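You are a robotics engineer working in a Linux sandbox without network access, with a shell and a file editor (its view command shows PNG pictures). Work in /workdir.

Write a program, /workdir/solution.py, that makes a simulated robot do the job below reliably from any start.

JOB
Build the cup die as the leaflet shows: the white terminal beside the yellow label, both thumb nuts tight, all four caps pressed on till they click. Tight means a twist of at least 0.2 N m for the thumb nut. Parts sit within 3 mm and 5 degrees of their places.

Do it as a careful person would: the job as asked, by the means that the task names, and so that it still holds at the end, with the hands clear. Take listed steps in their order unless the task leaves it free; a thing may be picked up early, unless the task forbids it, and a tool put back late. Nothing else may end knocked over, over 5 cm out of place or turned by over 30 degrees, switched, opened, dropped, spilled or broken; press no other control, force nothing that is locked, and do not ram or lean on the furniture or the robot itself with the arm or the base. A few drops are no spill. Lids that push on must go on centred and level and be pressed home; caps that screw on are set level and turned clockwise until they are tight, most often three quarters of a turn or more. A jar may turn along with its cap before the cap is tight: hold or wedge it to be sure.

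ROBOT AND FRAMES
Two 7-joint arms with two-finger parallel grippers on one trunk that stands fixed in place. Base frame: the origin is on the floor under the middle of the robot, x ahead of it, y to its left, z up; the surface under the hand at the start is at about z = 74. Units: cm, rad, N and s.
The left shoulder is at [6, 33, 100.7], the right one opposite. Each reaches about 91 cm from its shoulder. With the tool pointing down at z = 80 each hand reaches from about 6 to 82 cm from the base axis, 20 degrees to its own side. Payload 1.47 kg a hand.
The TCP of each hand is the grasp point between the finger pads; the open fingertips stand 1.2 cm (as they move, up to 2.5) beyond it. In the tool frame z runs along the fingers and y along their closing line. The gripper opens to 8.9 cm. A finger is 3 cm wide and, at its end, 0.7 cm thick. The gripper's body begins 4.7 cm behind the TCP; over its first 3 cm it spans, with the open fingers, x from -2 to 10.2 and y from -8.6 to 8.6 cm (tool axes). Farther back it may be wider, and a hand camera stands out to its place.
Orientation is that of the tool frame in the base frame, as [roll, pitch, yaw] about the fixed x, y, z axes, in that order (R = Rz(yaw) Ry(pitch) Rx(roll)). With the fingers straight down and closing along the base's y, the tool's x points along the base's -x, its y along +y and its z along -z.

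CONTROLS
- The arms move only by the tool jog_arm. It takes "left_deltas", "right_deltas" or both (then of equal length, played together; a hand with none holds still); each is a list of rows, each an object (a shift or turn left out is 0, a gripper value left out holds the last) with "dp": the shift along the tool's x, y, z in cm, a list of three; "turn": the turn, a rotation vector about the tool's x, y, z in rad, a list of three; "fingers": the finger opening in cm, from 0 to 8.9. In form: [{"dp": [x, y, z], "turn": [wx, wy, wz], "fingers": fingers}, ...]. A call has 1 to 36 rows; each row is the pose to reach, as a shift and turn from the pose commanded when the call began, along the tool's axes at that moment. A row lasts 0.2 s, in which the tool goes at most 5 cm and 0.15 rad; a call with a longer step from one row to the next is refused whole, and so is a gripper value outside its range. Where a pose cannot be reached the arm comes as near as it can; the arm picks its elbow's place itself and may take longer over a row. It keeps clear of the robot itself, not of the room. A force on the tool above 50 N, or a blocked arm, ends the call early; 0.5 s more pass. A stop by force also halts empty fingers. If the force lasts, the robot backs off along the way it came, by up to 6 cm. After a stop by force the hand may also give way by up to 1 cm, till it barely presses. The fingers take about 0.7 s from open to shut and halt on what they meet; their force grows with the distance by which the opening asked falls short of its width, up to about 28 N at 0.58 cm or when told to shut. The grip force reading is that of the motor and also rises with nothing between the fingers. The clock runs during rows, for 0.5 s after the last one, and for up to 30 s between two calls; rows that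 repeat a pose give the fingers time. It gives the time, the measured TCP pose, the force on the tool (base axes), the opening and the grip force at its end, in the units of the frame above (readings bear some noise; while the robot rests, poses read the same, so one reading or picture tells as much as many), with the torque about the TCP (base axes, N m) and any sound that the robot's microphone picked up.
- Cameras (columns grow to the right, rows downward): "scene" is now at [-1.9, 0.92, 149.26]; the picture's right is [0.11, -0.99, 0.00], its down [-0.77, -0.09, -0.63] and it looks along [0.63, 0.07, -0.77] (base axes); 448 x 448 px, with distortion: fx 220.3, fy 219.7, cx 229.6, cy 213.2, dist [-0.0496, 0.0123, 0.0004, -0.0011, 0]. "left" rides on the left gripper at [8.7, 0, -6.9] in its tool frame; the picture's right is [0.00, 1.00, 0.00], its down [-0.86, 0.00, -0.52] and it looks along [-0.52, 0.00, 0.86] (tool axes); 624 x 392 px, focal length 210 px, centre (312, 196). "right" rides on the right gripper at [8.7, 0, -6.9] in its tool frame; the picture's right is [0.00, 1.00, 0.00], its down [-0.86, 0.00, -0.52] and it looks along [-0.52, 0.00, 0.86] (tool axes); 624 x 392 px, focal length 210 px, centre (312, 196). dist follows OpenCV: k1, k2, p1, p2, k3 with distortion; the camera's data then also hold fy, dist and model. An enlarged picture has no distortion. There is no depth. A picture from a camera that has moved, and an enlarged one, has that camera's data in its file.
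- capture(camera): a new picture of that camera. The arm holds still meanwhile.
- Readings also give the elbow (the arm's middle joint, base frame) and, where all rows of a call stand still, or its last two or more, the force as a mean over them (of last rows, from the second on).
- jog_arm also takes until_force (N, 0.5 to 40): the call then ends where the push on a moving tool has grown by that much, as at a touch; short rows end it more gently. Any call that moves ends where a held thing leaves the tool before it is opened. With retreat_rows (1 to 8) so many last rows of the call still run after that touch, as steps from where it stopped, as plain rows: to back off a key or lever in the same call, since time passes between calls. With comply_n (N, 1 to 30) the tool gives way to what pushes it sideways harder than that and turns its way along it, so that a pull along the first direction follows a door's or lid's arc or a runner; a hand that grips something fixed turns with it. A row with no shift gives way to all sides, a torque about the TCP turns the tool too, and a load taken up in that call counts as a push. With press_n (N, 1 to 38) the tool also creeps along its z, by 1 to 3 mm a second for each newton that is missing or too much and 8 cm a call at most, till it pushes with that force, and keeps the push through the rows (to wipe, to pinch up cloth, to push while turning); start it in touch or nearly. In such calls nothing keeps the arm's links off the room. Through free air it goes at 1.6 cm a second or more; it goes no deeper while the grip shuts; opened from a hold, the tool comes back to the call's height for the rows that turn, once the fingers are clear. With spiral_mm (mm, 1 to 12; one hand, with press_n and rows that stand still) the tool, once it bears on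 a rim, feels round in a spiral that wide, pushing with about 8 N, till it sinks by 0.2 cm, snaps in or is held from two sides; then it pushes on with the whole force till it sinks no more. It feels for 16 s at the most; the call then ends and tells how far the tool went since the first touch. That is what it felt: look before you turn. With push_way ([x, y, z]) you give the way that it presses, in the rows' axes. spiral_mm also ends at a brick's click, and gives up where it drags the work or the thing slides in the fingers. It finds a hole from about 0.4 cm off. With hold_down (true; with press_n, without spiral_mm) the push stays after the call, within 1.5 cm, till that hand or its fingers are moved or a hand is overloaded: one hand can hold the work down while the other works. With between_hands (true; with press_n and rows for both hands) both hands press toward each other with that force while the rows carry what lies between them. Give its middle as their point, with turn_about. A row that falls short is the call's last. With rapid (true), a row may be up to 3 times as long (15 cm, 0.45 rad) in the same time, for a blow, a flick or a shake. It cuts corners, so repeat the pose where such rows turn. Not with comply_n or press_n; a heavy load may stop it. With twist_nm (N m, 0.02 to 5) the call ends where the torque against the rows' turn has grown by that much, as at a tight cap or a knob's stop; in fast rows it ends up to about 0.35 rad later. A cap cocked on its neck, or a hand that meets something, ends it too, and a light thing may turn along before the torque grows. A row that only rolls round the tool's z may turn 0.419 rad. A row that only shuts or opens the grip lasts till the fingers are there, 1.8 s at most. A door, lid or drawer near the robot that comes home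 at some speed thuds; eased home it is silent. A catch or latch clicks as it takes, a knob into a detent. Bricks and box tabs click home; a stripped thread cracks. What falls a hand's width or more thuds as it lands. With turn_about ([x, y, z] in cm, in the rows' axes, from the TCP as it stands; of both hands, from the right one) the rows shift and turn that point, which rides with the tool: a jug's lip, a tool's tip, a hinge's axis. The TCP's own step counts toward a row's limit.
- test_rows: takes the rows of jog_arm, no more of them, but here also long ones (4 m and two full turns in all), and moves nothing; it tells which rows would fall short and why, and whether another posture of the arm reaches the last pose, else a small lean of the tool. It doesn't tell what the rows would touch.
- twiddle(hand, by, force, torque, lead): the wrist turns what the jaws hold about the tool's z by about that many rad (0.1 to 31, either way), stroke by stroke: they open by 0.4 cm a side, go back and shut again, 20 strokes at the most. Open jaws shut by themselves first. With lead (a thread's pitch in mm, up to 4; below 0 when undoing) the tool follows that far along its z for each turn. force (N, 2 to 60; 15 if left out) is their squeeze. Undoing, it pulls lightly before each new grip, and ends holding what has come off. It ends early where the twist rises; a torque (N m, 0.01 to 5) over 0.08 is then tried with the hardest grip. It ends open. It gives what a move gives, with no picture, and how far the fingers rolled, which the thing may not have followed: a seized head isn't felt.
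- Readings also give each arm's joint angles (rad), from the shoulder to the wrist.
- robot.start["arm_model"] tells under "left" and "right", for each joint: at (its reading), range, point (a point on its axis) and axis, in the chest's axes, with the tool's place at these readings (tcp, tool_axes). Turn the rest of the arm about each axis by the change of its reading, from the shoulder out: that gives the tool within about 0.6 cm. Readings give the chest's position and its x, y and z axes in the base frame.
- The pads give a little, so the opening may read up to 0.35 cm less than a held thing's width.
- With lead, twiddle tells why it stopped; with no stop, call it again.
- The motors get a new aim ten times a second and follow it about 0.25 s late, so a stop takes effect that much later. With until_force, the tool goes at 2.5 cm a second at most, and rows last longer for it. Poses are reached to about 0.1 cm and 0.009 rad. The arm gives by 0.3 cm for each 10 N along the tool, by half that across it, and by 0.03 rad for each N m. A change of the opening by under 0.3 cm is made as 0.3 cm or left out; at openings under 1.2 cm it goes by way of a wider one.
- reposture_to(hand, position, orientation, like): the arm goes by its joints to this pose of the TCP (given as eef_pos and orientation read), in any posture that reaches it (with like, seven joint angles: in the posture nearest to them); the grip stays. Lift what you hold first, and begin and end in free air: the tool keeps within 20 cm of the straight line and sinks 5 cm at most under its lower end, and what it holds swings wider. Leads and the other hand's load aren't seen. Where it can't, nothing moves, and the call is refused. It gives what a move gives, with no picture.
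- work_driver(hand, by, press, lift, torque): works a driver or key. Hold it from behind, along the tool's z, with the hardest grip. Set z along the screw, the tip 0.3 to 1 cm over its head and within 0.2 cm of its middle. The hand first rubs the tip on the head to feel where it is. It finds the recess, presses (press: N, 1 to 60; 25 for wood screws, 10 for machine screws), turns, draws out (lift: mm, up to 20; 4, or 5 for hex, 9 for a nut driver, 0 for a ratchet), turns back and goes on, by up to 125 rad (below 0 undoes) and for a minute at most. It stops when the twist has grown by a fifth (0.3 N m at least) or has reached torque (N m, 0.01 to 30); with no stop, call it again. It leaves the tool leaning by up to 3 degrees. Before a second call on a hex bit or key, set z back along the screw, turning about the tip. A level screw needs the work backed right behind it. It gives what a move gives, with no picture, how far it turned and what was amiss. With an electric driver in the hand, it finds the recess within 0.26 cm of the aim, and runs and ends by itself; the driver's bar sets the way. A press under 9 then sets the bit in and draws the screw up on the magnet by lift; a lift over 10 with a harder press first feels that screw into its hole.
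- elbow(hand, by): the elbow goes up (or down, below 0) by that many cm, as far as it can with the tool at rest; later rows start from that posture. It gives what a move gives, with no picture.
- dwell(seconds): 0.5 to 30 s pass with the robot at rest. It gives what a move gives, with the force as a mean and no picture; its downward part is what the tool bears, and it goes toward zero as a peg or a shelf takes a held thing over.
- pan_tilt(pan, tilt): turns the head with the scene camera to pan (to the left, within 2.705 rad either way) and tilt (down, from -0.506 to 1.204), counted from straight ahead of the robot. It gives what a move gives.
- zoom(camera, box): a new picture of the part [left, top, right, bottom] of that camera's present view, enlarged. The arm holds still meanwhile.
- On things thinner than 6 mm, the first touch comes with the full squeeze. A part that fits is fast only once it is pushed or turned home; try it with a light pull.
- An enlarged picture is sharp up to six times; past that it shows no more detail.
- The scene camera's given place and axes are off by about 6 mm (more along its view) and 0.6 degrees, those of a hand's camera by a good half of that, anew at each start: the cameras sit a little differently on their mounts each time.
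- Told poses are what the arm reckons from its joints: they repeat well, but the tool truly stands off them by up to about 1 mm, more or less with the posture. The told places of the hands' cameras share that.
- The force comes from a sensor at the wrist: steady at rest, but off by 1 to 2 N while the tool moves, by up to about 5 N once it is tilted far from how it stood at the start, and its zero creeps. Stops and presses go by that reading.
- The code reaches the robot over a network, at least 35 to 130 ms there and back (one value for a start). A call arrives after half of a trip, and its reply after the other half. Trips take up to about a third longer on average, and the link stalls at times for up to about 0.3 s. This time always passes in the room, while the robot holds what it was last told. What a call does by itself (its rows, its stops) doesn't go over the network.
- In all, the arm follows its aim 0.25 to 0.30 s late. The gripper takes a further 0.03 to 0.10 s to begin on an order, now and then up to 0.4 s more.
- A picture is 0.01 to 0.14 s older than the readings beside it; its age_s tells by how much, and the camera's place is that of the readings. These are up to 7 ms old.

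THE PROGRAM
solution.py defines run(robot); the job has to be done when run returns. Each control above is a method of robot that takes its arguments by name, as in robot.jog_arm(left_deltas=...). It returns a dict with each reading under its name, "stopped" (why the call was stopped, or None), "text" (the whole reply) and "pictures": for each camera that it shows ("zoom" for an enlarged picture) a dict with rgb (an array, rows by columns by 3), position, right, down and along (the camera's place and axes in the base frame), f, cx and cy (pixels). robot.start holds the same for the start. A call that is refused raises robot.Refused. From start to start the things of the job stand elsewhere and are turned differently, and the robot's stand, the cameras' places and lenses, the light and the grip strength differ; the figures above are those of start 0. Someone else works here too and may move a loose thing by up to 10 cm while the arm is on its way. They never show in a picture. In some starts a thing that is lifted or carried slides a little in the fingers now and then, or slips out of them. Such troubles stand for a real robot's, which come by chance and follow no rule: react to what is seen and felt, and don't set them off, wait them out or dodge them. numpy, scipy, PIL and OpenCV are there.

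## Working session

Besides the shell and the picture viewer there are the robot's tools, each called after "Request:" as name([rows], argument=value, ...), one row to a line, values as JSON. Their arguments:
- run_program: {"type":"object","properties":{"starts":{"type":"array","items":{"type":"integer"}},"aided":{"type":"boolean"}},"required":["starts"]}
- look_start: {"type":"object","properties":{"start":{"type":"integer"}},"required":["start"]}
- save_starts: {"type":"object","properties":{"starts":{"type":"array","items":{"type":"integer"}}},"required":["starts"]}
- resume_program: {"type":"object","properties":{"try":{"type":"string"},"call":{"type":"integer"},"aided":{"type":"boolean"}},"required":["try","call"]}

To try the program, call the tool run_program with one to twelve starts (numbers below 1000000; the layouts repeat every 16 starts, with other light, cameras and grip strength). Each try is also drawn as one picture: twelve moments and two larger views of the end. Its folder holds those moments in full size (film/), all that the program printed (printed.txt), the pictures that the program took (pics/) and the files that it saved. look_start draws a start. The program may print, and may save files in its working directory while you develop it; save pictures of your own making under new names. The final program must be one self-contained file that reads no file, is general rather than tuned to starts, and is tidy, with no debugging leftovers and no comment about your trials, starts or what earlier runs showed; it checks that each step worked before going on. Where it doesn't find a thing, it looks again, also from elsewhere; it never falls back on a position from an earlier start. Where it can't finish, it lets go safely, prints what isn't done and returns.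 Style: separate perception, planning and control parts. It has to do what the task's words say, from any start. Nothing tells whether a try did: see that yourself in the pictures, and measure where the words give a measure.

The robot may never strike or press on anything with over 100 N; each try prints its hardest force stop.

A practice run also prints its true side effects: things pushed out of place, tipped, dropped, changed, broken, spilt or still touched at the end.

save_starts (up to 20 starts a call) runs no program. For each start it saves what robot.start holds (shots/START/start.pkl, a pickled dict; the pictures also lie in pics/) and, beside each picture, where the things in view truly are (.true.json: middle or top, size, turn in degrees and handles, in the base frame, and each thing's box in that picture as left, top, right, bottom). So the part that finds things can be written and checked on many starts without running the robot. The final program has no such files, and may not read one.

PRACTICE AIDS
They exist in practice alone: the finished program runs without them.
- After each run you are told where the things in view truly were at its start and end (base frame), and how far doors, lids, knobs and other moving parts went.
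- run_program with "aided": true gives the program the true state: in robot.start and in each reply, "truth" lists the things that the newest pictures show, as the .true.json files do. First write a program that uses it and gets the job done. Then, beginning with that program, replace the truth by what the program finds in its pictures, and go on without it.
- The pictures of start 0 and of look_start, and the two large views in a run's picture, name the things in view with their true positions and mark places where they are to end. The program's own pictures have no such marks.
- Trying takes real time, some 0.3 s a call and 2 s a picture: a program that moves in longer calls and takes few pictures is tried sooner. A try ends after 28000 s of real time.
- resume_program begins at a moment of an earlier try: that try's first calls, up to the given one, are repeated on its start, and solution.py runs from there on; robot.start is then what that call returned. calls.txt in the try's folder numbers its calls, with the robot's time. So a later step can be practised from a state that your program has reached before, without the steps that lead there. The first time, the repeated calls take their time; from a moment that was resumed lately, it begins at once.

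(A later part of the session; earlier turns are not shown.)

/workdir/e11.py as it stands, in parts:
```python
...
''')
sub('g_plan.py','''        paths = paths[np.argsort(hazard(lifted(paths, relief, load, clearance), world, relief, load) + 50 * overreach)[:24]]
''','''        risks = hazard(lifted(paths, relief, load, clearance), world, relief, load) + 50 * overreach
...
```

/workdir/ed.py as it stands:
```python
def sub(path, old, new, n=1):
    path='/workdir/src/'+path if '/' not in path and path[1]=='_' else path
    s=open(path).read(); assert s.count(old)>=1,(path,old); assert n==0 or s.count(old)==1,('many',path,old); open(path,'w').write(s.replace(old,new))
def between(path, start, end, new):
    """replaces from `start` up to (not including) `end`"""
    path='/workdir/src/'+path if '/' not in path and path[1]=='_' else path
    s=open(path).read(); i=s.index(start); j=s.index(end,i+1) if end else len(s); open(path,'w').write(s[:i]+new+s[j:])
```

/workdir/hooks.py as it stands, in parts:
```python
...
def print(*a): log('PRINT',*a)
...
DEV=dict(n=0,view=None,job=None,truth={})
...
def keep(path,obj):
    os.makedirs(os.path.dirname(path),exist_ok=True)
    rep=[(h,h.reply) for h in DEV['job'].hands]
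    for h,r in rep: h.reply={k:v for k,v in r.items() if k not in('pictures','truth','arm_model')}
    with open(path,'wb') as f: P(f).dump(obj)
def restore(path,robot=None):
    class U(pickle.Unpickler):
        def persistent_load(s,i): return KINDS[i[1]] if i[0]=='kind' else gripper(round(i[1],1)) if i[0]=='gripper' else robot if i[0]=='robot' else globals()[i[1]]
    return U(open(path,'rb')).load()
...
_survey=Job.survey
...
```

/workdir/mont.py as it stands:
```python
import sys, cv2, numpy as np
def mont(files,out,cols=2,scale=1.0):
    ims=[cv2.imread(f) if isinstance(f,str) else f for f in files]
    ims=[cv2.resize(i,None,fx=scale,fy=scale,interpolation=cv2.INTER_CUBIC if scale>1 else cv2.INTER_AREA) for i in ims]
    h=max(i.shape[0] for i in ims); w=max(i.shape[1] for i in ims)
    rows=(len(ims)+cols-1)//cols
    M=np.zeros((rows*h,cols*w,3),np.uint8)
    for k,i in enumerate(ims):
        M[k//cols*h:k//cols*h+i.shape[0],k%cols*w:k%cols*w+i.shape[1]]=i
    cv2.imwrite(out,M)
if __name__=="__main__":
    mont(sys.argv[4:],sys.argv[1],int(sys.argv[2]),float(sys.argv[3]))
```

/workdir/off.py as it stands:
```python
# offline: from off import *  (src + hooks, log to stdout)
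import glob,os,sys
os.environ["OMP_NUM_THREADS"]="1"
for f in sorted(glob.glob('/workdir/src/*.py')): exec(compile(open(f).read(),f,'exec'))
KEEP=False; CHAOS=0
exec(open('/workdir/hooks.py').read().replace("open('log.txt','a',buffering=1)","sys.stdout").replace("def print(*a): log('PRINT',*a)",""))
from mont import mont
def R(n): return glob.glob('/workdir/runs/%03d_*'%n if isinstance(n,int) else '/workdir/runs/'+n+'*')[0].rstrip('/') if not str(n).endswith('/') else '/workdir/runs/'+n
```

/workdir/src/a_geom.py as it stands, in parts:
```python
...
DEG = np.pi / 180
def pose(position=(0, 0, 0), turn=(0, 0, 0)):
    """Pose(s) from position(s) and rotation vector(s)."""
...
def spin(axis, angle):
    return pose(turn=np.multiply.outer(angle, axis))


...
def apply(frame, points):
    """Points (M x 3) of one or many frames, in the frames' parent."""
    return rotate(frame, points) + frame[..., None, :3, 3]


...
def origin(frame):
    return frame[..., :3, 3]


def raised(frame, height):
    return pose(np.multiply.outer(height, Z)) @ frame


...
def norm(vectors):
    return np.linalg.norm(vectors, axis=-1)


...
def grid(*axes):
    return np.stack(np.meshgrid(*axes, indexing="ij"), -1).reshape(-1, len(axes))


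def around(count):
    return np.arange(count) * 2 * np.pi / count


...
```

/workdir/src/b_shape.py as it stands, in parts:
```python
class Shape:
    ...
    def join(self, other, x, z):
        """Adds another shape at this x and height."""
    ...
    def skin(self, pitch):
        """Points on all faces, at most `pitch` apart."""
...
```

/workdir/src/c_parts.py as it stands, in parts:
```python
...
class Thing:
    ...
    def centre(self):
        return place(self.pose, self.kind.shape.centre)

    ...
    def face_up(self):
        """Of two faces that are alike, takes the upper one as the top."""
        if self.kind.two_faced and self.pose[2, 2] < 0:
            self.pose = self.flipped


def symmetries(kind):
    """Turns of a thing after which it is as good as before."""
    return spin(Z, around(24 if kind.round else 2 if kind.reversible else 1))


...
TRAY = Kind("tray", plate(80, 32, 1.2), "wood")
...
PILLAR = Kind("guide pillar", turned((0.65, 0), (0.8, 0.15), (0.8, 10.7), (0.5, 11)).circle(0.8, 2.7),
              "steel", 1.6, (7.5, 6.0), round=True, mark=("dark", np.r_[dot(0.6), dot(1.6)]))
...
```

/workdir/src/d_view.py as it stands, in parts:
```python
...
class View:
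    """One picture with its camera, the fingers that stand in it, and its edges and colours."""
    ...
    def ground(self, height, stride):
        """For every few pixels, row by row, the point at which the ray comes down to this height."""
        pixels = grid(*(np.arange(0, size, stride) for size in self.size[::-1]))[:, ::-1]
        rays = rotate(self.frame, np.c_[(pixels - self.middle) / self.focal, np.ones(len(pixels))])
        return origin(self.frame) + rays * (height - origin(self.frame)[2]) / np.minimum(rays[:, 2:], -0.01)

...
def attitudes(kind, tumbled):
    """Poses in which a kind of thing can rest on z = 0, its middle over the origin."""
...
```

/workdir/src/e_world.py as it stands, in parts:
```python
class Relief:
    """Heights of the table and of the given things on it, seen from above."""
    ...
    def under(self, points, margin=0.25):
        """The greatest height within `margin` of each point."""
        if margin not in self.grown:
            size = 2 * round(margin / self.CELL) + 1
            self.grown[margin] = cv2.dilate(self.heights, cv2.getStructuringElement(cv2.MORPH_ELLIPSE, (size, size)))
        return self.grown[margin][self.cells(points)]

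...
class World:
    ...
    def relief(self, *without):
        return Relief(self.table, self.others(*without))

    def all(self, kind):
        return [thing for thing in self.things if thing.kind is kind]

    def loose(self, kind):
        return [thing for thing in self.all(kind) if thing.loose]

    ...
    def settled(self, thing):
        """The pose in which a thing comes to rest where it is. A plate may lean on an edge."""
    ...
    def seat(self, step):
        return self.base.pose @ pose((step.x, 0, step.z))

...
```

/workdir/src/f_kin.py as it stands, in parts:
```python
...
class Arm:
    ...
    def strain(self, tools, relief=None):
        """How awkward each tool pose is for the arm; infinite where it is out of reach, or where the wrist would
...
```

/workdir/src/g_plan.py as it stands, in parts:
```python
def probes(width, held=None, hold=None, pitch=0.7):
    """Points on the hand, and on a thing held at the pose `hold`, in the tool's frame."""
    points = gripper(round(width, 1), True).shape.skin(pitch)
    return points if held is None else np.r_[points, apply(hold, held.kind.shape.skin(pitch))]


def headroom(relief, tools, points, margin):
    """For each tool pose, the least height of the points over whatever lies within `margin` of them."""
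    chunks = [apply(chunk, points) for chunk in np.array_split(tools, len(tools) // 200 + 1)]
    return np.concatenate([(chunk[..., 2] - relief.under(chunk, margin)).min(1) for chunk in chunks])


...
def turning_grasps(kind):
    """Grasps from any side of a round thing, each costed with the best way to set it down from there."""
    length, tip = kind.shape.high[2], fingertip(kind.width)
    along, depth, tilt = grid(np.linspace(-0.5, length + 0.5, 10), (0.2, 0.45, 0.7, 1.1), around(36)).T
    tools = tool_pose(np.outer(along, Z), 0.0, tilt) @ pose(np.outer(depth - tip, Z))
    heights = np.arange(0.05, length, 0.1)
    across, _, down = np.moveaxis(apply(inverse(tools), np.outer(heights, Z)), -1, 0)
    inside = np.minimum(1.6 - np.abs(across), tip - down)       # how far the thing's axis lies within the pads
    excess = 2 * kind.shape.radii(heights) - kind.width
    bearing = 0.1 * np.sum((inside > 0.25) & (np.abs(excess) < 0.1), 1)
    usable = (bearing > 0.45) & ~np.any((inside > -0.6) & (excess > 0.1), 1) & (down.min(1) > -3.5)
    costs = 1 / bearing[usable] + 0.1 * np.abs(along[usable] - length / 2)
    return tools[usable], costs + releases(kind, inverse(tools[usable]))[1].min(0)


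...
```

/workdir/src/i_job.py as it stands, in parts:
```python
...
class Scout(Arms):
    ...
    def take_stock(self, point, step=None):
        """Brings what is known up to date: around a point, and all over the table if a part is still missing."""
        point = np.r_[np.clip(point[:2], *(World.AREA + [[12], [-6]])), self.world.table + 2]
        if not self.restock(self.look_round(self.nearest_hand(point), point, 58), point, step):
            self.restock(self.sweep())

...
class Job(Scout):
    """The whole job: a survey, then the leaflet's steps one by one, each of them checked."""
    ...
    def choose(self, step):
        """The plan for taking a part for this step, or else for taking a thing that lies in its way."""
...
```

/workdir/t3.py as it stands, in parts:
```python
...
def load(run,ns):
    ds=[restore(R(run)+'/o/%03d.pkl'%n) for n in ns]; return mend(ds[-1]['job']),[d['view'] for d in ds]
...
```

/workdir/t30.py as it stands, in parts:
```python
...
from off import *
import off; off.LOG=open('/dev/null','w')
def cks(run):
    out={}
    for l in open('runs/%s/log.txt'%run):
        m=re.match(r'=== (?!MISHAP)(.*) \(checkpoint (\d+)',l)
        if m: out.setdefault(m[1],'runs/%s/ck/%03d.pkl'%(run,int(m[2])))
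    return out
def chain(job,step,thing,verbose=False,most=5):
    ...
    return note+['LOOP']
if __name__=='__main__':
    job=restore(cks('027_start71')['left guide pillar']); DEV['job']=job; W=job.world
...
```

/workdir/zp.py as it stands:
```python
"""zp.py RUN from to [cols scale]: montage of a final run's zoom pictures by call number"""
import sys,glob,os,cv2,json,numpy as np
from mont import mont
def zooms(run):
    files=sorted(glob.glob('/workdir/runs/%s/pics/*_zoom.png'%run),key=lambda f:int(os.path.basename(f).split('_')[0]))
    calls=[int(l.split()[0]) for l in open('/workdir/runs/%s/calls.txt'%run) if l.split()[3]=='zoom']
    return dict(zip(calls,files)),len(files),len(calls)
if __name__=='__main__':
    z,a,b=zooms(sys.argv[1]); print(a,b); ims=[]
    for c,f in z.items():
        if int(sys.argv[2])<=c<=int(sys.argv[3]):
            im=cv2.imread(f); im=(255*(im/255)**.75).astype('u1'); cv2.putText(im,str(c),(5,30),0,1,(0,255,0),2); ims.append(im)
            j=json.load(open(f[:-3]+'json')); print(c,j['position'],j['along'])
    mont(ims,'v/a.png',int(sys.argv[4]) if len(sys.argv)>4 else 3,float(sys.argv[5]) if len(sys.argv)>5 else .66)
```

```bash
cd /workdir && cat > replay.py <<'E'
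"""a fake robot that gives a final run's recorded pictures in order"""
from off import *
import off, json
from zp import zooms
from PIL import Image
def picture_of(f):
    j=json.load(open(f[:-3]+'json')); j['rgb']=np.array(Image.open(f).convert('RGB')); return j
class Fake:
    Refused=KeyError
    def __init__(s,n): s.start=pickle.load(open('/workdir/shots/%d/start.pkl'%n,'rb'))
def replay_job(run,n):
    job=Job(Fake(n)); DEV['job']=job; z=zooms(run)[0]; queue=list(z.items()); job.queue=queue
    def look(hand,*a,**k):
        c,f=queue.pop(0); v=View(picture_of(f),hand.lens,8.9); hand.tool=v.tool; job.last=(c,v); return v
    job.look=look
    return job
E
cat > t32.py <<'E'
from replay import *
job=replay_job('028_start87',87); off._survey(job); print(job.last[0])
for t in job.world.things: print(t.kind.name,t.centre,t.pose[:3,2],t.pose[:3,0])
keep('v/s87.pkl',job.world)
E
python t32.py
```

```text
   search die base None 0.6s
   search die base None 0.6s
   search die base [53.51 -2.58 79.02] lean 0 0.7s
   calibrate 0.87 [53.5 -1.96 76.93] [-0.01 0.39 0.59]
   calibrate 0.87 [53.5 -1.96 76.93] [-0.02 0.38 0.59]
   calibrate 0.90 [53.48 -2.01 76.81] [-0.36 -0.03 0.66]
   calibrate 0.90 [53.48 -2. 76.74] [-0.36 -0.01 0.75]
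   search punch plate [74.5 -2. 75.74] lean 0 1.5s
   search heater plate [59.36 26.06 75.73] lean 0 2.8s
   search insulating plate [45.66 26.93 75.49] lean 11 2.0s
   search cavity block [77.35 31.6 76.23] lean 0 4.0s
   search rubber spring [74.24 -35.65 77.44] lean 0 1.9s
   search rubber spring [65.88 -23.42 77.44] lean 0 1.5s
   search draw ring [65.46 -6.48 75.64] lean 0 1.6s
   search draw ring [65.47 -14.69 75.64] lean 0 0.9s
   search cup punch [65.54 12.42 78.69] lean 0 2.4s
   search cup punch [65.46 1.54 78.69] lean 0 2.3s
   search thumb nut [49.36 -38.45 75.94] lean 0 1.2s
   search thumb nut [49.5 -32.52 75.94] lean 0 0.8s
   search pillar cap [57.42 -37.93 75.95] lean 0 1.4s
   search pillar cap [57.39 -31.91 75.95] lean 0 0.8s
   search ejector plug [49.48 -26.97 76.14] lean 0 1.8s
   search ejector plug [40.47 -0.76 74.94] lean 0 1.0s
   search punch cap [60.19 -19.6 75.95] lean 0 4.3s
   search punch cap [57.48 -26.54 75.95] lean 0 4.2s
   search pillar holder [73.43 -24.45 76.57] lean 1 2.5s
   locate[search_holders] guide pillar share 0.75 d[0.03 0.13 0.24] turn[-0.3 1.1 0. ]
   search guide pillar [73.44 -24.39 80.81] lean 1 3.4s
   search pillar holder [73.47 -31.45 76.58] lean 0 1.2s
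   locate[search_holders] guide pillar share 0.77 d[0.01 0.13 0.01] turn[0.2 -0. -0. ]
   search guide pillar [73.47 -31.35 80.58] lean 1 2.1s
51
die base [53.48 -2.   78.81] [-0.  0.  1.] [-0. -1.  0.]
tray [61.98 -2.05 74.54] [0. 0. 1.] [ 0. -1.  0.]
leaflet [86.91 -1.96 87.28] [-0.86  0.01  0.51] [-0.   -1.    0.01]
punch plate [74.5  -2.   75.74] [-0.  0.  1.] [ 0.  1. -0.]
heater plate [59.36 26.06 75.73] [ 0. -0.  1.] [-0. -1. -0.]
insulating plate [45.66 26.93 75.49] [-0.19  0.    0.98] [-0.39  0.92 -0.08]
cavity block [77.35 31.6  76.23] [ 0. -0.  1.] [-0.82  0.57  0.  ]
rubber spring [ 74.24 -35.65  77.44] [-0.  0.  1.] [1. 0. 0.]
rubber spring [ 65.88 -23.42  77.44] [-0. -0.  1.] [ 1. -0.  0.]
draw ring [65.46 -6.48 75.64] [0. 0. 1.] [ 1. -0. -0.]
draw ring [ 65.47 -14.69  75.64] [-0. -0.  1.] [ 1. -0.  0.]
cup punch [65.54 12.42 78.69] [ 0. -0.  1.] [ 1.  0. -0.]
cup punch [65.46  1.54 78.69] [0. 0. 1.] [ 1. -0. -0.]
thumb nut [ 49.36 -38.45  75.94] [ 0. -0.  1.] [ 1.  0. -0.]
thumb nut [ 49.5  -32.52  75.94] [ 0. -0.  1.] [ 1.  0. -0.]
pillar cap [ 57.42 -37.93  75.95] [ 0. -0.  1.] [ 1.  0. -0.]
pillar cap [ 57.39 -31.91  75.95] [ 0. -0.  1.] [ 1.  0. -0.]
ejector plug [ 49.48 -26.97  76.14] [-0.  0.  1.] [1. 0. 0.]
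ejector plug [40.47 -0.76 74.94] [0. 0. 1.] [ 1. -0. -0.]
punch cap [ 60.19 -19.6   75.95] [0. 0. 1.] [ 1. -0. -0.]
punch cap [ 57.48 -26.54  75.95] [0. 0. 1.] [ 1. -0. -0.]
pillar holder [ 73.43 -24.45  76.57] [-0.   -0.02  1.  ] [ 1. -0.  0.]
guide pillar [ 73.44 -24.39  80.81] [ 0.01 -0.01  1.  ] [ 1.    0.   -0.01]
pillar holder [ 73.47 -31.45  76.58] [-0.   -0.01  1.  ] [ 1. -0.  0.]
guide pillar [ 73.47 -31.35  80.58] [-0.   -0.01  1.  ] [ 1. -0.  0.]
```

```bash
cd /workdir && cat > t33.py <<'E'
from replay import *
job=replay_job('028_start87',87); L=off.LOG; off.LOG=open('/dev/null','w'); off._survey(job); off.LOG=L; W=job.world
for s in job.steps:
    t=min(W.loose(s.kind),key=lambda t:norm(t.centre-origin(W.seat(s))))
    if s.kind is PILLAR: W.things.remove(t); step=s; break
    t.pose=W.seat(s); t.loose=False; s.part=t; s.done=True
while job.queue[0][0]<363: job.queue.pop(0)
job.hands[0].parked=True; job.hands[1].parked=False
job.take_stock(np.array([64.,0,76]),step); print(job.last[0])
for t in W.things:
    if t.loose or not t.kind.levels: print(t.kind.name,t.centre,t.pose[:3,2])
pick=job.choose(step)
job.look=None; job.queue=None; job.last=None
for h in job.hands: h.robot=None
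keep('v/s87.pkl',job)
E
python t33.py
```

```text
   locate[sight_die] die share 0.69 d[0.06 -0.01 0. ] turn[-0. -0. 0.3]
   review missing ['guide pillar'] 6s
   locate[search_holders] guide pillar share 0.04 d[0.08 0.01 0. ] turn[0. -0.2 -0. ]
   search guide pillar [66.51 1.44 75.93] lean 90 47.8s
   locate[search_holders] guide pillar share 0.00 d[0. 0. 0.] turn[0. 0. 0.]
   search guide pillar [66.54 1.43 75.94] lean 90 39.7s
   scrutinise guide pillar True 40s
382
die base [53.54 -2.02 78.81] [-0.  0.  1.]
tray [61.98 -2.05 74.54] [0. 0. 1.]
leaflet [86.91 -1.96 87.28] [-0.86  0.01  0.51]
punch plate [74.58 -1.95 75.74] [-0.  0.  1.]
rubber spring [ 74.24 -35.65  77.44] [-0.  0.  1.]
rubber spring [ 66.15 -23.53  77.44] [-0.  0.  1.]
pillar cap [ 57.42 -37.93  75.95] [ 0. -0.  1.]
pillar cap [ 57.39 -31.91  75.95] [ 0. -0.  1.]
punch cap [ 60.28 -19.78  75.95] [-0. -0.  1.]
punch cap [ 57.65 -26.75  75.95] [ 0. -0.  1.]
pillar holder [ 73.43 -24.45  76.57] [-0.   -0.02  1.  ]
pillar holder [ 73.47 -31.45  76.58] [-0.   -0.01  1.  ]
guide pillar [ 73.47 -31.35  80.58] [-0.   -0.01  1.  ]
guide pillar [66.54  1.43 75.94] [ 0.28  0.96 -0.  ]
   plan_pick right cost 15.0 direct False p[66.68 2.09 77.98] head -106 tilt -0 hold [-6.17 0. 2.05] 0.6s
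```

```bash
cd /workdir && cat > t34.py <<'E'
from t30 import *
job=restore('v/s87.pkl'); DEV['job']=job; W=job.world
thing=W.things[-1]; kind=PILLAR; relief=W.relief(thing)
tools,costs=turning_grasps(kind); picks=thing.pose@symmetries(kind)[:,None]@tools
likely=(np.abs(picks[...,2,1])<.3)&(picks[...,2,2]<-.6)&np.isfinite(costs)
print(len(tools),likely.sum(), np.sort(costs)[:10])
P=picks[likely]; C=np.broadcast_to(costs,likely.shape)[likely]; good=C<9; P,C=P[good],C[good]
pts=np.r_[probes(3.0),probes(1.6)[probes(1.6)[:,2]>0]]
room=headroom(relief,P,pts[pts[:,2]>0],.25); room2=headroom(relief,P,pts,.25)
for i in np.argsort(-room)[:30]:
    print(lh(P[i]),'c %.1f room %.2f %.2f'%(C[i],room[i],room2[i]),'roll %.1f'%(P[i][2,1]/DEG),[h.arm.strain(P[i][None],relief)[0].round(1) for h in job.hands],[h.arm.strain(raised(P[i],5)[None])[0].round(1) for h in job.hands])
E
python t34.py
```

```text
920 2040 [0.25 0.27 0.28 0.29 0.43 0.43 0.44 0.44 0.44 0.45]
p[65.88 -0.65 77.93] head -107 tilt -30 c 2.2 room -0.16 -0.16 roll 1.5 [np.float64(0.1), np.float64(inf)] [np.float64(0.1), np.float64(inf)]
p[66.25  0.63 77.93] head -107 tilt -30 c 1.9 room -0.16 -0.16 roll 1.5 [np.float64(0.1), np.float64(inf)] [np.float64(0.1), np.float64(inf)]
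p[66.63  1.91 77.93] head -107 tilt -30 c 1.8 room -0.16 -0.16 roll 1.5 [np.float64(0.1), np.float64(inf)] [np.float64(0.1), np.float64(inf)]
p[66.63  1.91 77.93] head 73 tilt 30 c 5.5 room -0.16 -0.16 roll -1.5 [np.float64(0.1), np.float64(inf)] [np.float64(0.1), np.float64(inf)]
p[67.    3.19 77.92] head 73 tilt 30 c 1.8 room -0.17 -0.17 roll -1.5 [np.float64(0.1), np.float64(inf)] [np.float64(0.1), np.float64(inf)]
p[67.    3.19 77.92] head -107 tilt -30 c 1.8 room -0.17 -0.17 roll 1.5 [np.float64(0.1), np.float64(inf)] [np.float64(0.1), np.float64(inf)]
p[67.37  4.47 77.92] head -107 tilt -30 c 1.9 room -0.17 -0.17 roll 1.5 [np.float64(0.1), np.float64(inf)] [np.float64(0.1), np.float64(inf)]
p[67.37  4.47 77.92] head 73 tilt 30 c 1.9 room -0.17 -0.17 roll -1.5 [np.float64(0.1), np.float64(inf)] [np.float64(0.1), np.float64(inf)]
p[67.75  5.75 77.92] head 73 tilt 30 c 2.0 room -0.17 -0.17 roll -1.5 [np.float64(0.1), np.float64(inf)] [np.float64(0.1), np.float64(inf)]
p[67.75  5.75 77.92] head -107 tilt -30 c 2.0 room -0.17 -0.17 roll 1.5 [np.float64(0.1), np.float64(inf)] [np.float64(0.1), np.float64(inf)]
p[65.98 -0.33 77.7 ] head -107 tilt -40 c 1.8 room -0.35 -0.35 roll 1.5 [np.float64(0.1), np.float64(inf)] [np.float64(0.1), np.float64(inf)]
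p[66.35  0.95 77.7 ] head 73 tilt 40 c 1.7 room -0.35 -0.35 roll -1.5 [np.float64(0.1), np.float64(inf)] [np.float64(0.1), np.float64(inf)]
p[66.35  0.95 77.7 ] head -107 tilt -40 c 1.7 room -0.35 -0.35 roll 1.5 [np.float64(0.1), np.float64(inf)] [np.float64(0.1), np.float64(inf)]
p[66.72  2.23 77.7 ] head -107 tilt -40 c 1.5 room -0.36 -0.36 roll 1.5 [np.float64(0.1), np.float64(inf)] [np.float64(0.1), np.float64(inf)]
p[66.72  2.23 77.7 ] head 73 tilt 40 c 1.5 room -0.36 -0.36 roll -1.5 [np.float64(0.1), np.float64(inf)] [np.float64(0.1), np.float64(inf)]
p[67.1   3.51 77.69] head -107 tilt -40 c 1.5 room -0.36 -0.36 roll 1.5 [np.float64(0.1), np.float64(inf)] [np.float64(0.1), np.float64(inf)]
p[67.1   3.51 77.69] head 73 tilt 40 c 1.5 room -0.36 -0.36 roll -1.5 [np.float64(0.1), np.float64(inf)] [np.float64(0.1), np.float64(inf)]
p[67.47  4.79 77.69] head 73 tilt 40 c 1.7 room -0.36 -0.36 roll -1.5 [np.float64(0.1), np.float64(inf)] [np.float64(0.1), np.float64(inf)]
p[67.47  4.79 77.69] head -107 tilt -40 c 1.7 room -0.36 -0.36 roll 1.5 [np.float64(0.1), np.float64(inf)] [np.float64(0.1), np.float64(inf)]
p[67.85  6.07 77.69] head 73 tilt 40 c 1.8 room -0.37 -0.37 roll -1.5 [np.float64(0.1), np.float64(inf)] [np.float64(0.1), np.float64(inf)]
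p[67.85  6.07 77.69] head -107 tilt -40 c 1.8 room -0.37 -0.37 roll 1.5 [np.float64(0.1), np.float64(inf)] [np.float64(0.1), np.float64(inf)]
p[68.22  7.35 77.68] head -107 tilt -40 c 3.3 room -0.37 -0.37 roll 1.5 [np.float64(0.1), np.float64(inf)] [np.float64(0.1), np.float64(inf)]
p[68.22  7.35 77.68] head 73 tilt 40 c 3.3 room -0.37 -0.37 roll -1.5 [np.float64(0.1), np.float64(inf)] [np.float64(0.1), np.float64(inf)]
p[65.85 -0.77 77.72] head -107 tilt -30 c 2.2 room -0.37 -0.37 roll 1.5 [np.float64(0.1), np.float64(inf)] [np.float64(0.1), np.float64(inf)]
p[66.22  0.51 77.71] head -107 tilt -30 c 1.7 room -0.38 -0.38 roll 1.5 [np.float64(0.1), np.float64(inf)] [np.float64(0.1), np.float64(inf)]
p[66.6   1.79 77.71] head 73 tilt 30 c 6.1 room -0.38 -0.38 roll -1.5 [np.float64(0.1), np.float64(inf)] [np.float64(0.1), np.float64(inf)]
p[66.6   1.79 77.71] head -107 tilt -30 c 1.6 room -0.38 -0.38 roll 1.5 [np.float64(0.1), np.float64(inf)] [np.float64(0.1), np.float64(inf)]
p[66.97  3.07 77.71] head 73 tilt 30 c 1.6 room -0.38 -0.38 roll -1.5 [np.float64(0.1), np.float64(inf)] [np.float64(0.1), np.float64(inf)]
p[66.97  3.07 77.71] head -107 tilt -30 c 1.6 room -0.38 -0.38 roll 1.5 [np.float64(0.1), np.float64(inf)] [np.float64(0.1), np.float64(inf)]
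p[67.34  4.35 77.7 ] head -107 tilt -30 c 1.7 room -0.38 -0.38 roll 1.5 [np.float64(0.1), np.float64(inf)] [np.float64(0.1), np.float64(inf)]
```

```bash
cd /workdir && cat > t35.py <<'E'
"""t35.py N seed kinds...: regrasp chains from random dropped poses (planning only)"""
from t30 import *
N,seed=int(sys.argv[1]),int(sys.argv[2]); rnd=np.random.default_rng(seed)
RUNS=[os.path.basename(p) for p in sorted(glob.glob('runs/027_*'))]
def scenario(kind,rnd):
    run=RUNS[rnd.integers(len(RUNS))]; C=cks(run); names=[n for n in C if kind.name in n]; name=names[rnd.integers(len(names))]
    job=restore(C[name]); DEV['job']=job; W=job.world; step=[s for s in job.steps if s.name==name][0]; seat=W.seat(step)
    thing=min(W.loose(kind),key=lambda t:norm(t.centre-origin(seat))); relief=W.relief(thing); ground=Relief(W.table,W.all(TRAY))
    A=attitudes(kind,True)
    while True:
        spot=thing.centre+(origin(seat)-thing.centre)*rnd.random()+rnd.normal(size=3)*7; spot[2]=ground.under(spot,0)
        a=A[rnd.integers(len(A))] if not kind.round or rnd.random()<.75 or kind.two_faced or kind is PILLAR else A[1]
        if kind is PILLAR and abs(a[2,2])>.5: continue
        f=pose(spot)@spin(Z,rnd.uniform(0,7))@a; pts=apply(f,kind.shape.skin(.5))
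        if np.all(relief.under(pts,.25)<spot[2]+.1) and np.all(relief.under(pts,0)>spot[2]-.1): break
    thing.pose=f; thing.pose=W.settled(thing); thing.face_up()
    return run,job,step,thing
if __name__=='__main__':
  for kn in sys.argv[3:]:
    kind=KINDS[kn.replace('_',' ')]
    for i in range(N):
        run,job,step,thing=scenario(kind,np.random.default_rng([seed,i])); c=thing.centre.copy(); ax=thing.pose[:3,2].copy(); t=time.time()
        r=chain(job,step,thing,most=4)
        print(kn,i,run[-2:],c.round(1),ax.round(1),' '.join(r),'%.0fs'%(time.time()-t),flush=True)
E
(python t35.py 12 1 guide_pillar ejector_plug thumb_nut cup_punch > v/o1.txt 2>&1 &); python t35.py 12 1 rubber_spring pillar_cap punch_cap draw_ring > v/o2.txt 2>&1; sleep 45; cat v/o1.txt v/o2.txt | sed 's/  */ /g'
```

```text
guide_pillar 0 69 [ 64.7 -26.8 76.1] [-0.5 -0.9 0. ] r90 r90 r90 r90 LOOP 8s
guide_pillar 1 71 [62.7 -1.5 75.8] [0.1 1. 0. ] r90 r90 r90 r90 LOOP 26s
guide_pillar 2 72 [72. 4.6 75.9] [-0.7 0.7 0. ] l90 l90 l90 l90 LOOP 9s
guide_pillar 3 69 [65. -9.9 76.1] [ 1. -0.1 0. ] r90 r90 r90 r90 LOOP 31s
guide_pillar 4 71 [ 88.1 -25.8 74.6] [0.9 0.4 0. ] nopick 0s
guide_pillar 5 73 [40.7 22.8 74.8] [-0.3 1. 0. ] r90 r90 r90 r90 LOOP 9s
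guide_pillar 6 72 [70.5 3.3 75.9] [-0.4 -0.9 0. ] r90 r90 r90 r90 LOOP 22s
guide_pillar 7 73 [60.7 -7.5 76. ] [-0.3 -0.9 0. ] l90 l90 l90 l90 LOOP 9s
guide_pillar 8 64 [ 89.3 -20.9 74.8] [-0.3 -1. 0. ] nopick 0s
guide_pillar 9 68 [62.7 -4.1 76.1] [-0.2 -1. 0. ] r90 r90 r90 r90 LOOP 9s
guide_pillar 10 66 [ 61.2 -26.4 76.1] [-0.2 -1. 0. ] r90 r90 r90 r90 LOOP 9s
guide_pillar 11 78 [69.4 -7.8 76. ] [0.1 1. 0. ] r90 r90 r90 r90 LOOP 12s
ejector_plug 0 69 [ 55. -25. 76.2] [1. 0.3 0. ] r90 r0 direct 8s
ejector_plug 1 71 [40.6 2.3 74.7] [-0.8 -0.5 0. ] l0 direct 5s
ejector_plug 2 72 [43.8 -5.6 74.8] [0.4 0.9 0. ] l0 direct 5s
ejector_plug 3 69 [ 44.1 -16.5 75. ] [0.3 1. 0. ] nopick 0s
ejector_plug 4 71 [ 36.6 -10.9 74.7] [-0.8 -0.6 0. ] l0 direct 5s
ejector_plug 5 73 [37.8 15.5 75. ] [0.8 0.5 0. ] l0 direct 5s
ejector_plug 6 72 [ 48.1 -17.3 74.8] [0.7 0.7 0. ] l0 direct 5s
ejector_plug 7 73 [61.4 14.3 76.2] [0.5 0.8 0. ] l0 direct 4s
ejector_plug 8 64 [ 55.4 -18.8 76.1] [0.3 1. 0. ] nopick 0s
ejector_plug 9 68 [ 54.3 -21. 76.2] [-0.5 0.8 0. ] r0 direct 4s
ejector_plug 10 66 [ 43. -21.6 75. ] [-0.4 -0.9 0. ] l0 direct 5s
ejector_plug 11 78 [40.7 -2.6 74.9] [0.9 0.4 0. ] l0 direct 5s
thumb_nut 0 69 [ 55.8 -25.5 76.6] [-0.5 -0.9 -0. ] r0 direct 4s
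thumb_nut 1 71 [ 49.4 -28.2 75.8] [-0. 0. -1.] r180 r180 r180 r180 LOOP 17s
thumb_nut 2 72 [ 59.4 -19.5 76.5] [ 1. 0.1 -0. ] nopick 0s
thumb_nut 3 69 [ 41.7 -35.5 75.4] [-0.9 -0.5 -0. ] l91 l0 direct 10s
thumb_nut 4 71 [ 44.7 -38.4 75.1] [-0.7 0.7 -0. ] r91 l0 direct 11s
thumb_nut 5 73 [38.6 17.9 75.4] [-0.3 1. -0. ] r91 r0 direct 8s
thumb_nut 6 72 [ 55.6 -27.5 76.5] [ 0.3 0.9 -0. ] r0 direct 5s
thumb_nut 7 73 [63.1 13.6 76.6] [-0.5 0.9 -0. ] l0 direct 5s
thumb_nut 8 64 [ 55.9 -11.8 76. ] [ 0. 0. -1.] l91 l0 direct 8s
thumb_nut 9 68 [ 57. -14.1 76.1] [ 0. -0. -1.] nopick 1s
thumb_nut 10 66 [ 43.1 -31.9 75.4] [ 0.9 0.4 -0. ] r0 direct 6s
thumb_nut 11 78 [42.3 -5.5 75.3] [-0.9 0.4 -0. ] r0 direct 6s
cup_punch 0 69 [36. -9.5 77.7] [-0. -0. -1.] r96 r0 direct 22s
cup_punch 1 71 [64.9 4.6 78.5] [-0. 0. -1.] r96 r0 direct 22s
cup_punch 2 72 [67.9 10.1 76.9] [ 1. 0.1 -0.1] l96 l0 direct 7s
cup_punch 3 69 [69. -1.3 78.9] [-0. -0. -1.] r96 l0 direct 14s
cup_punch 4 71 [63. -0.1 78.5] [-0. 0. -1.] r96 r0 direct 20s
cup_punch 5 73 [66.4 6.6 77. ] [-1. -0. -0.1] r0 direct 4s
cup_punch 6 72 [66.8 10.7 76.9] [ 0.3 0.9 -0.1] l0 direct 8s
cup_punch 7 73 [66.3 15.8 77. ] [-0.5 0.9 -0.1] l0 direct 7s
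cup_punch 8 64 [65.8 11.8 78.8] [ 0. 0. -1.] l96 l0 direct 17s
cup_punch 9 68 [40.4 0.3 77.7] [-0. -0. -1.] r96 r0 direct 21s
cup_punch 10 66 [60.3 31.7 77. ] [-0.1 -1. -0.1] l0 direct 6s
rubber_spring 0 69 [ 67.6 -28.2 76.9] [-0. 1. 0.] r0 direct 10s
rubber_spring 1 71 [ 65.4 -19.3 76.6] [-0.8 -0.5 0. ] r0 direct 9s
rubber_spring 2 72 [70.3 -5.2 76.7] [ 1. -0.2 0. ] r0 direct 6s
rubber_spring 3 69 [ 35.8 -19.8 75.7] [0.7 0.7 0. ] r0 direct 9s
rubber_spring 4 71 [68.6 -9.1 76.6] [-0.6 -0.8 0. ] r0 direct 8s
rubber_spring 5 73 [65.7 13.6 76.9] [0.2 1. 0. ] r0 direct 12s
rubber_spring 6 72 [ 70.5 -19. 76.7] [0.7 0.7 0. ] r0 direct 6s
rubber_spring 7 73 [64.6 19.3 76.9] [0.5 0.8 0. ] l0 direct 8s
rubber_spring 8 64 [ 64.2 -13.3 76.8] [ 0.7 -0.7 0. ] r0 direct 8s
rubber_spring 9 68 [ 81.9 -32.5 75.7] [-0.5 0.8 0. ] r0 direct 6s
rubber_spring 10 66 [ 69.6 -18. 76.9] [-0.1 -1. 0. ] r0 direct 4s
rubber_spring 11 78 [ 62.8 -15.1 77.5] [0. 0. 1.] direct 2s
pillar_cap 0 69 [ 60.6 -35.5 76.6] [-0.3 1. 0. ] r0 direct 5s
pillar_cap 1 71 [ 53.5 -21.5 76.2] [-1. -0. 0.] l0 direct 4s
pillar_cap 2 72 [ 65.3 -10.1 76.4] [1. 0.1 0. ] r0 direct 7s
pillar_cap 3 69 [ 48.6 -34.4 76.6] [-0.9 -0.5 0. ] r0 direct 5s
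pillar_cap 4 71 [ 51.8 -37.4 76.2] [-0.7 0.7 0. ] r0 direct 9s
pillar_cap 5 73 [65.6 12.9 76.5] [-1. -0. 0.] l90 l90 l90 l90 LOOP 10s
pillar_cap 6 72 [ 62.8 -26.6 76.4] [0.3 0.9 0. ] r0 direct 5s
pillar_cap 7 73 [64.7 17.5 76.5] [-0.5 0.9 0. ] l0 direct 5s
pillar_cap 8 64 [65. -2.9 76. ] [ 0. 0. -1.] l90 r0 direct 14s
pillar_cap 9 68 [ 47.2 -10. 76.6] [-1. 0.2 0. ] r0 direct 8s
pillar_cap 10 66 [ 61. -20.4 76.5] [-0.1 -1. 0. ] r0 direct 6s
pillar_cap 11 78 [61.4 -4. 76. ] [ 0. 0. -1.] r90 r0 direct 14s
punch_cap 0 69 [ 60.6 -24.7 76.2] [-0.3 1. 0. ] r90 r0 direct 5s
punch_cap 1 71 [ 59.8 -15.8 75.8] [-0. 0. -1.] r90 r90 l0 direct 19s
punch_cap 2 72 [65.4 -0.8 76. ] [-0. 0. -1.] r180 l90 l0 direct 31s
punch_cap 3 69 [ 51.7 -25.2 76.2] [-0.9 -0.5 0. ] r0 direct 6s
punch_cap 4 71 [ 54.2 -27.4 75.9] [-0.7 0.7 0. ] r0 direct 4s
punch_cap 5 73 [66. 4.9 76.2] [-1. -0. 0.] r90 l0 direct 13s
punch_cap 6 72 [ 59.7 -18.2 76. ] [0.3 0.9 0. ] r90 l0 direct 9s
punch_cap 7 73 [65.4 11.7 76.2] [-0.5 0.9 0. ] l0 direct 4s
punch_cap 8 64 [64.8 6.7 76. ] [ 0. 0. -1.] r90 l0 direct 10s
punch_cap 9 68 [60.8 -5.5 76.1] [ 0. -0. -1.] r90 r0 direct 7s
punch_cap 10 66 [ 49.6 -21.2 76.2] [0.9 0.4 0. ] r0 direct 4s
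punch_cap 11 78 [ 56.4 -16.9 76. ] [0. 0. 1.] direct 1s
draw_ring 0 69 [ 61.1 -14.1 77.8] [-0. 1. 0.] r0 direct 4s
draw_ring 1 71 [64.9 -3.1 77.5] [-0.8 -0.5 0. ] l0 direct 11s
draw_ring 2 72 [69.9 0.4 77.6] [ 1. -0.2 0. ] l0 direct 5s
draw_ring 3 69 [61.7 -8.5 77.8] [-0.1 -1. 0. ] r0 direct 7s
draw_ring 4 71 [68.1 5.1 77.5] [-0.6 -0.8 0. ] l0 direct 11s
draw_ring 5 73 [66.2 6.3 77.8] [0.2 1. 0. ] l0 direct 12s
draw_ring 6 72 [69.9 -3.4 77.6] [ 0.1 -1. 0. ] l0 direct 6s
draw_ring 7 73 [66.1 14.5 77.8] [0.5 0.8 0. ] l0 direct 11s
draw_ring 8 64 [61.3 -0.6 77.7] [ 0.7 -0.7 0. ] l0 direct 9s
draw_ring 9 68 [64.9 0.2 75.8] [0. 0. 1.] direct 1s
draw_ring 10 66 [68.5 2.1 77.8] [-0.4 0.9 0. ] l0 direct 11s
draw_ring 11 78 [65.3 3.7 77.7] [-0.6 0.8 0. ] l0 direct 11s
```

```bash
cd /workdir && python - <<'E'
from ed import *
sub('g_plan.py','''    along, depth, tilt = grid(np.linspace(-0.5, length + 0.5, 10), (0.2, 0.45, 0.7, 1.1), around(36)).T
''','''    depths = (-0.55, -0.4, -0.15, 0.2, 0.45, 0.7, 1.1)      # a slanting finger takes a thin thing with its corner
    along, depth, tilt = grid(np.linspace(-0.5, length + 0.5, 11), depths, around(36)).T
''')
E
cat > t36.py <<'E'
from t30 import *
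sys.argv[1:]=[1,sys.argv[1]]+sys.argv[2:]
from t35 import scenario,seed
for a in sys.argv[3:]:
    kn,i=a.split(':'); kind=KINDS[kn.replace('_',' ')]
    run,job,step,thing=scenario(kind,np.random.default_rng([seed,int(i)])); print(a,thing.centre,thing.pose[:3,2])
    print(chain(job,step,thing,True,3))
E
python t36.py 1 guide_pillar:0 guide_pillar:1 guide_pillar:3 thumb_nut:1 pillar_cap:5 punch_cap:2
```

```text
guide_pillar:0 [ 64.7  -26.84  76.13] [-0.48 -0.88  0.  ]
 pick right cost 7.9 False p[ 62.65 -30.58  78.35] head -119 tilt 40 0.9s
 rest [ 66.   -32.    80.83] [0. 0. 1.] p[ 66.57 -29.86  85.1 ] head -105 tilt -50 1.6s
 pick right cost 0.0 True p[ 66.   -32.    85.33] head 180 tilt -0 1.5s
['r0', 'direct']
guide_pillar:1 [62.72 -1.52 75.76] [0.08 1.   0.  ]
 pick left cost 10.8 False p[62.92  0.99 78.05] head -95 tilt -30 0.8s
 rest [64.   18.   80.46] [-0. -0.  1.] p[64.   15.71 82.98] head -90 tilt 60 1.6s
 pick left cost 0.1 True p[64.   18.   84.96] head 165 tilt -0 2.0s
['l0', 'direct']
guide_pillar:3 [64.97 -9.94 76.13] [ 0.99 -0.13  0.  ]
 pick right cost 14.8 False p[ 66.16 -10.09  78.18] head 173 tilt -0 0.7s
 rest [64.04 -5.92 76.13] [0.5  0.87 0.  ] p[64.51 -5.12 78.74] head -120 tilt 5 6.3s
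 pick left cost 7.7 False p[64.71 -4.78 78.42] head -120 tilt -30 1.0s
 rest [62.   14.   80.83] [-0. -0.  1.] p[63.15 15.99 82.16] head 60 tilt 60 1.6s
 pick left cost 0.1 True p[62.   14.   85.33] head 165 tilt -0 2.0s
['r90', 'l0', 'direct']
thumb_nut:1 [ 49.45 -28.22  75.76] [-0.  0. -1.]
 pick right cost 20.7 False p[ 49.84 -28.22  77.75] head 180 tilt -10 1.9s
 rest [37.42  7.85 75.06] [ 0.97  0.26 -0.02] p[36.42  7.58 76.63] head -165 tilt 55 3.8s
 pick right cost 7.9 False p[39.01  8.27 76.79] head -165 tilt -11 1.6s
 rest [37.72  2.16 74.56] [0. 0. 1.] p[37.05  2.55 76.88] head 150 tilt 60 2.5s
 pick right cost 1.1 True p[37.72  2.16 76.79] head -135 tilt -0 0.7s
['r91', 'r0', 'direct']
pillar_cap:5 [65.57 12.9  76.5 ] [-1.   -0.02  0.  ]
 pick left cost 14.7 False p[65.57 12.9  78.54] head -179 tilt -0 1.2s
 rest [64.  18.  76.5] [-1.  0. -0.] p[64.   18.   78.54] head 180 tilt -0 1.5s
 pick left cost 14.7 False p[64.   18.   78.54] head 180 tilt -0 1.0s
 rest [64.  18.  76.5] [-1.  0. -0.] p[64.   18.   78.54] head 180 tilt -0 1.5s
 pick left cost 14.7 False p[64.   18.   78.54] head 180 tilt -0 1.0s
 rest [64.  18.  76.5] [-1.  0. -0.] p[64.   18.   78.54] head 180 tilt -0 1.6s
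['l90', 'l90', 'l90', 'LOOP']
punch_cap:2 [65.44 -0.79 75.96] [-0.  0. -1.]
 pick right cost 23.8 False p[65.84 -0.8  78.22] head 178 tilt -10 1.2s
 rest [44.11 -7.89 74.76] [ 0.  0. -1.] p[44.   -8.   77.16] head -135 tilt -0 12.1s
 pick right cost 20.0 False p[44.63 -6.99 77.1 ] head -120 tilt -20 7.0s
 rest [43.89  1.58 74.85] [0.26 0.97 0.  ] p[43.57  0.38 77.02] head -105 tilt 45 4.3s
 pick right cost 7.9 False p[44.23  2.84 76.9 ] head -105 tilt -0 0.9s
 rest [43.89  4.41 74.76] [0. 0. 1.] p[43.66  5.26 77.12] head 105 tilt 65 1.3s
['r180', 'r90', 'r0', 'LOOP']
```

```bash
cd /workdir && sed -n '/^def dev_run/,$p' hooks.py; cat mk.py; cat seg.sh; cat ed.py
```

```text
def dev_run(robot,resume=None,body=None):
    robot=Proxy(robot)
    if resume:
        DEV['n']=int(os.path.basename(resume)[:-4]); job=restore(resume,robot)
        fresh=leaflet(); DEV['resumed']=True; job.__dict__.setdefault('sweeps',1)
        job.world.__dict__.setdefault('misses',[]); mend(job); DEV['pending']=getattr(job,'mishap',any(h.held for h in job.hands))
        for a in job.steps: a.__dict__.setdefault('done',a.part is not None)
        for a,b in zip(job.steps,fresh): a.__dict__.update({k:v for k,v in b.__dict__.items() if k in('x','z','guide','entry','fit') or k not in a.__dict__})
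    else: job=Job(robot)
    DEV['job']=job
    try: (body or Job.build)(job)
    except BaseException as e:
        log(traceback.format_exc()); builtins.print('EXC',repr(e)[:200])
    checkpoint('end'); builtins.print('done',sum(s.done for s in job.steps),'real %.0f'%(time.time()-T0),len(DEV.get('mishaps',[])),'mishaps')
"""mk.py [resume_checkpoint|-] [body.py] [keep] -> writes the dev solution.py (a frozen copy of src + hooks)"""
import sys,glob,os
ck=sys.argv[1] if len(sys.argv)>1 and sys.argv[1]!='-' else None
body=sys.argv[2] if len(sys.argv)>2 and sys.argv[2]!='-' else None
src='\n\n'.join(open(f).read().strip('\n')+'\n' for f in sorted(glob.glob('/workdir/src/*.py')))
out='import os\nos.environ["OMP_NUM_THREADS"]="1"\n'+src+'\nKEEP=%r\nCHAOS=%s\n'%(len(sys.argv)>3,os.environ.get('CHAOS',0))+open('/workdir/hooks.py').read()+(open(body).read() if body else '\nbody=None\n')
out+='\ndef run(robot): dev_run(robot,%r,body)\n'%(ck and glob.glob('/workdir/runs/'+ck.split('/')[0]+'*')[0]+'/ck/%03d.pkl'%int(ck.split('/')[1]))
open('/workdir/solution.py','w').write(out)
#!/bin/bash
# seg.sh RUN from to : log lines between call numbers
awk -v a=$2 -v b=$3 '/^[0-9]+ [LR]/{n=$1} n>=a && n<=b' $(ls -d /workdir/runs/$1*|head -1)/log.txt | grep -v "tool off" | cut -c1-${4:-190}
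def sub(path, old, new, n=1):
    path='/workdir/src/'+path if '/' not in path and path[1]=='_' else path
    s=open(path).read(); assert s.count(old)>=1,(path,old); assert n==0 or s.count(old)==1,('many',path,old); open(path,'w').write(s.replace(old,new))
def between(path, start, end, new):
    """replaces from `start` up to (not including) `end`"""
    path='/workdir/src/'+path if '/' not in path and path[1]=='_' else path
    s=open(path).read(); i=s.index(start); j=s.index(end,i+1) if end else len(s); open(path,'w').write(s[:i]+new+s[j:])
```

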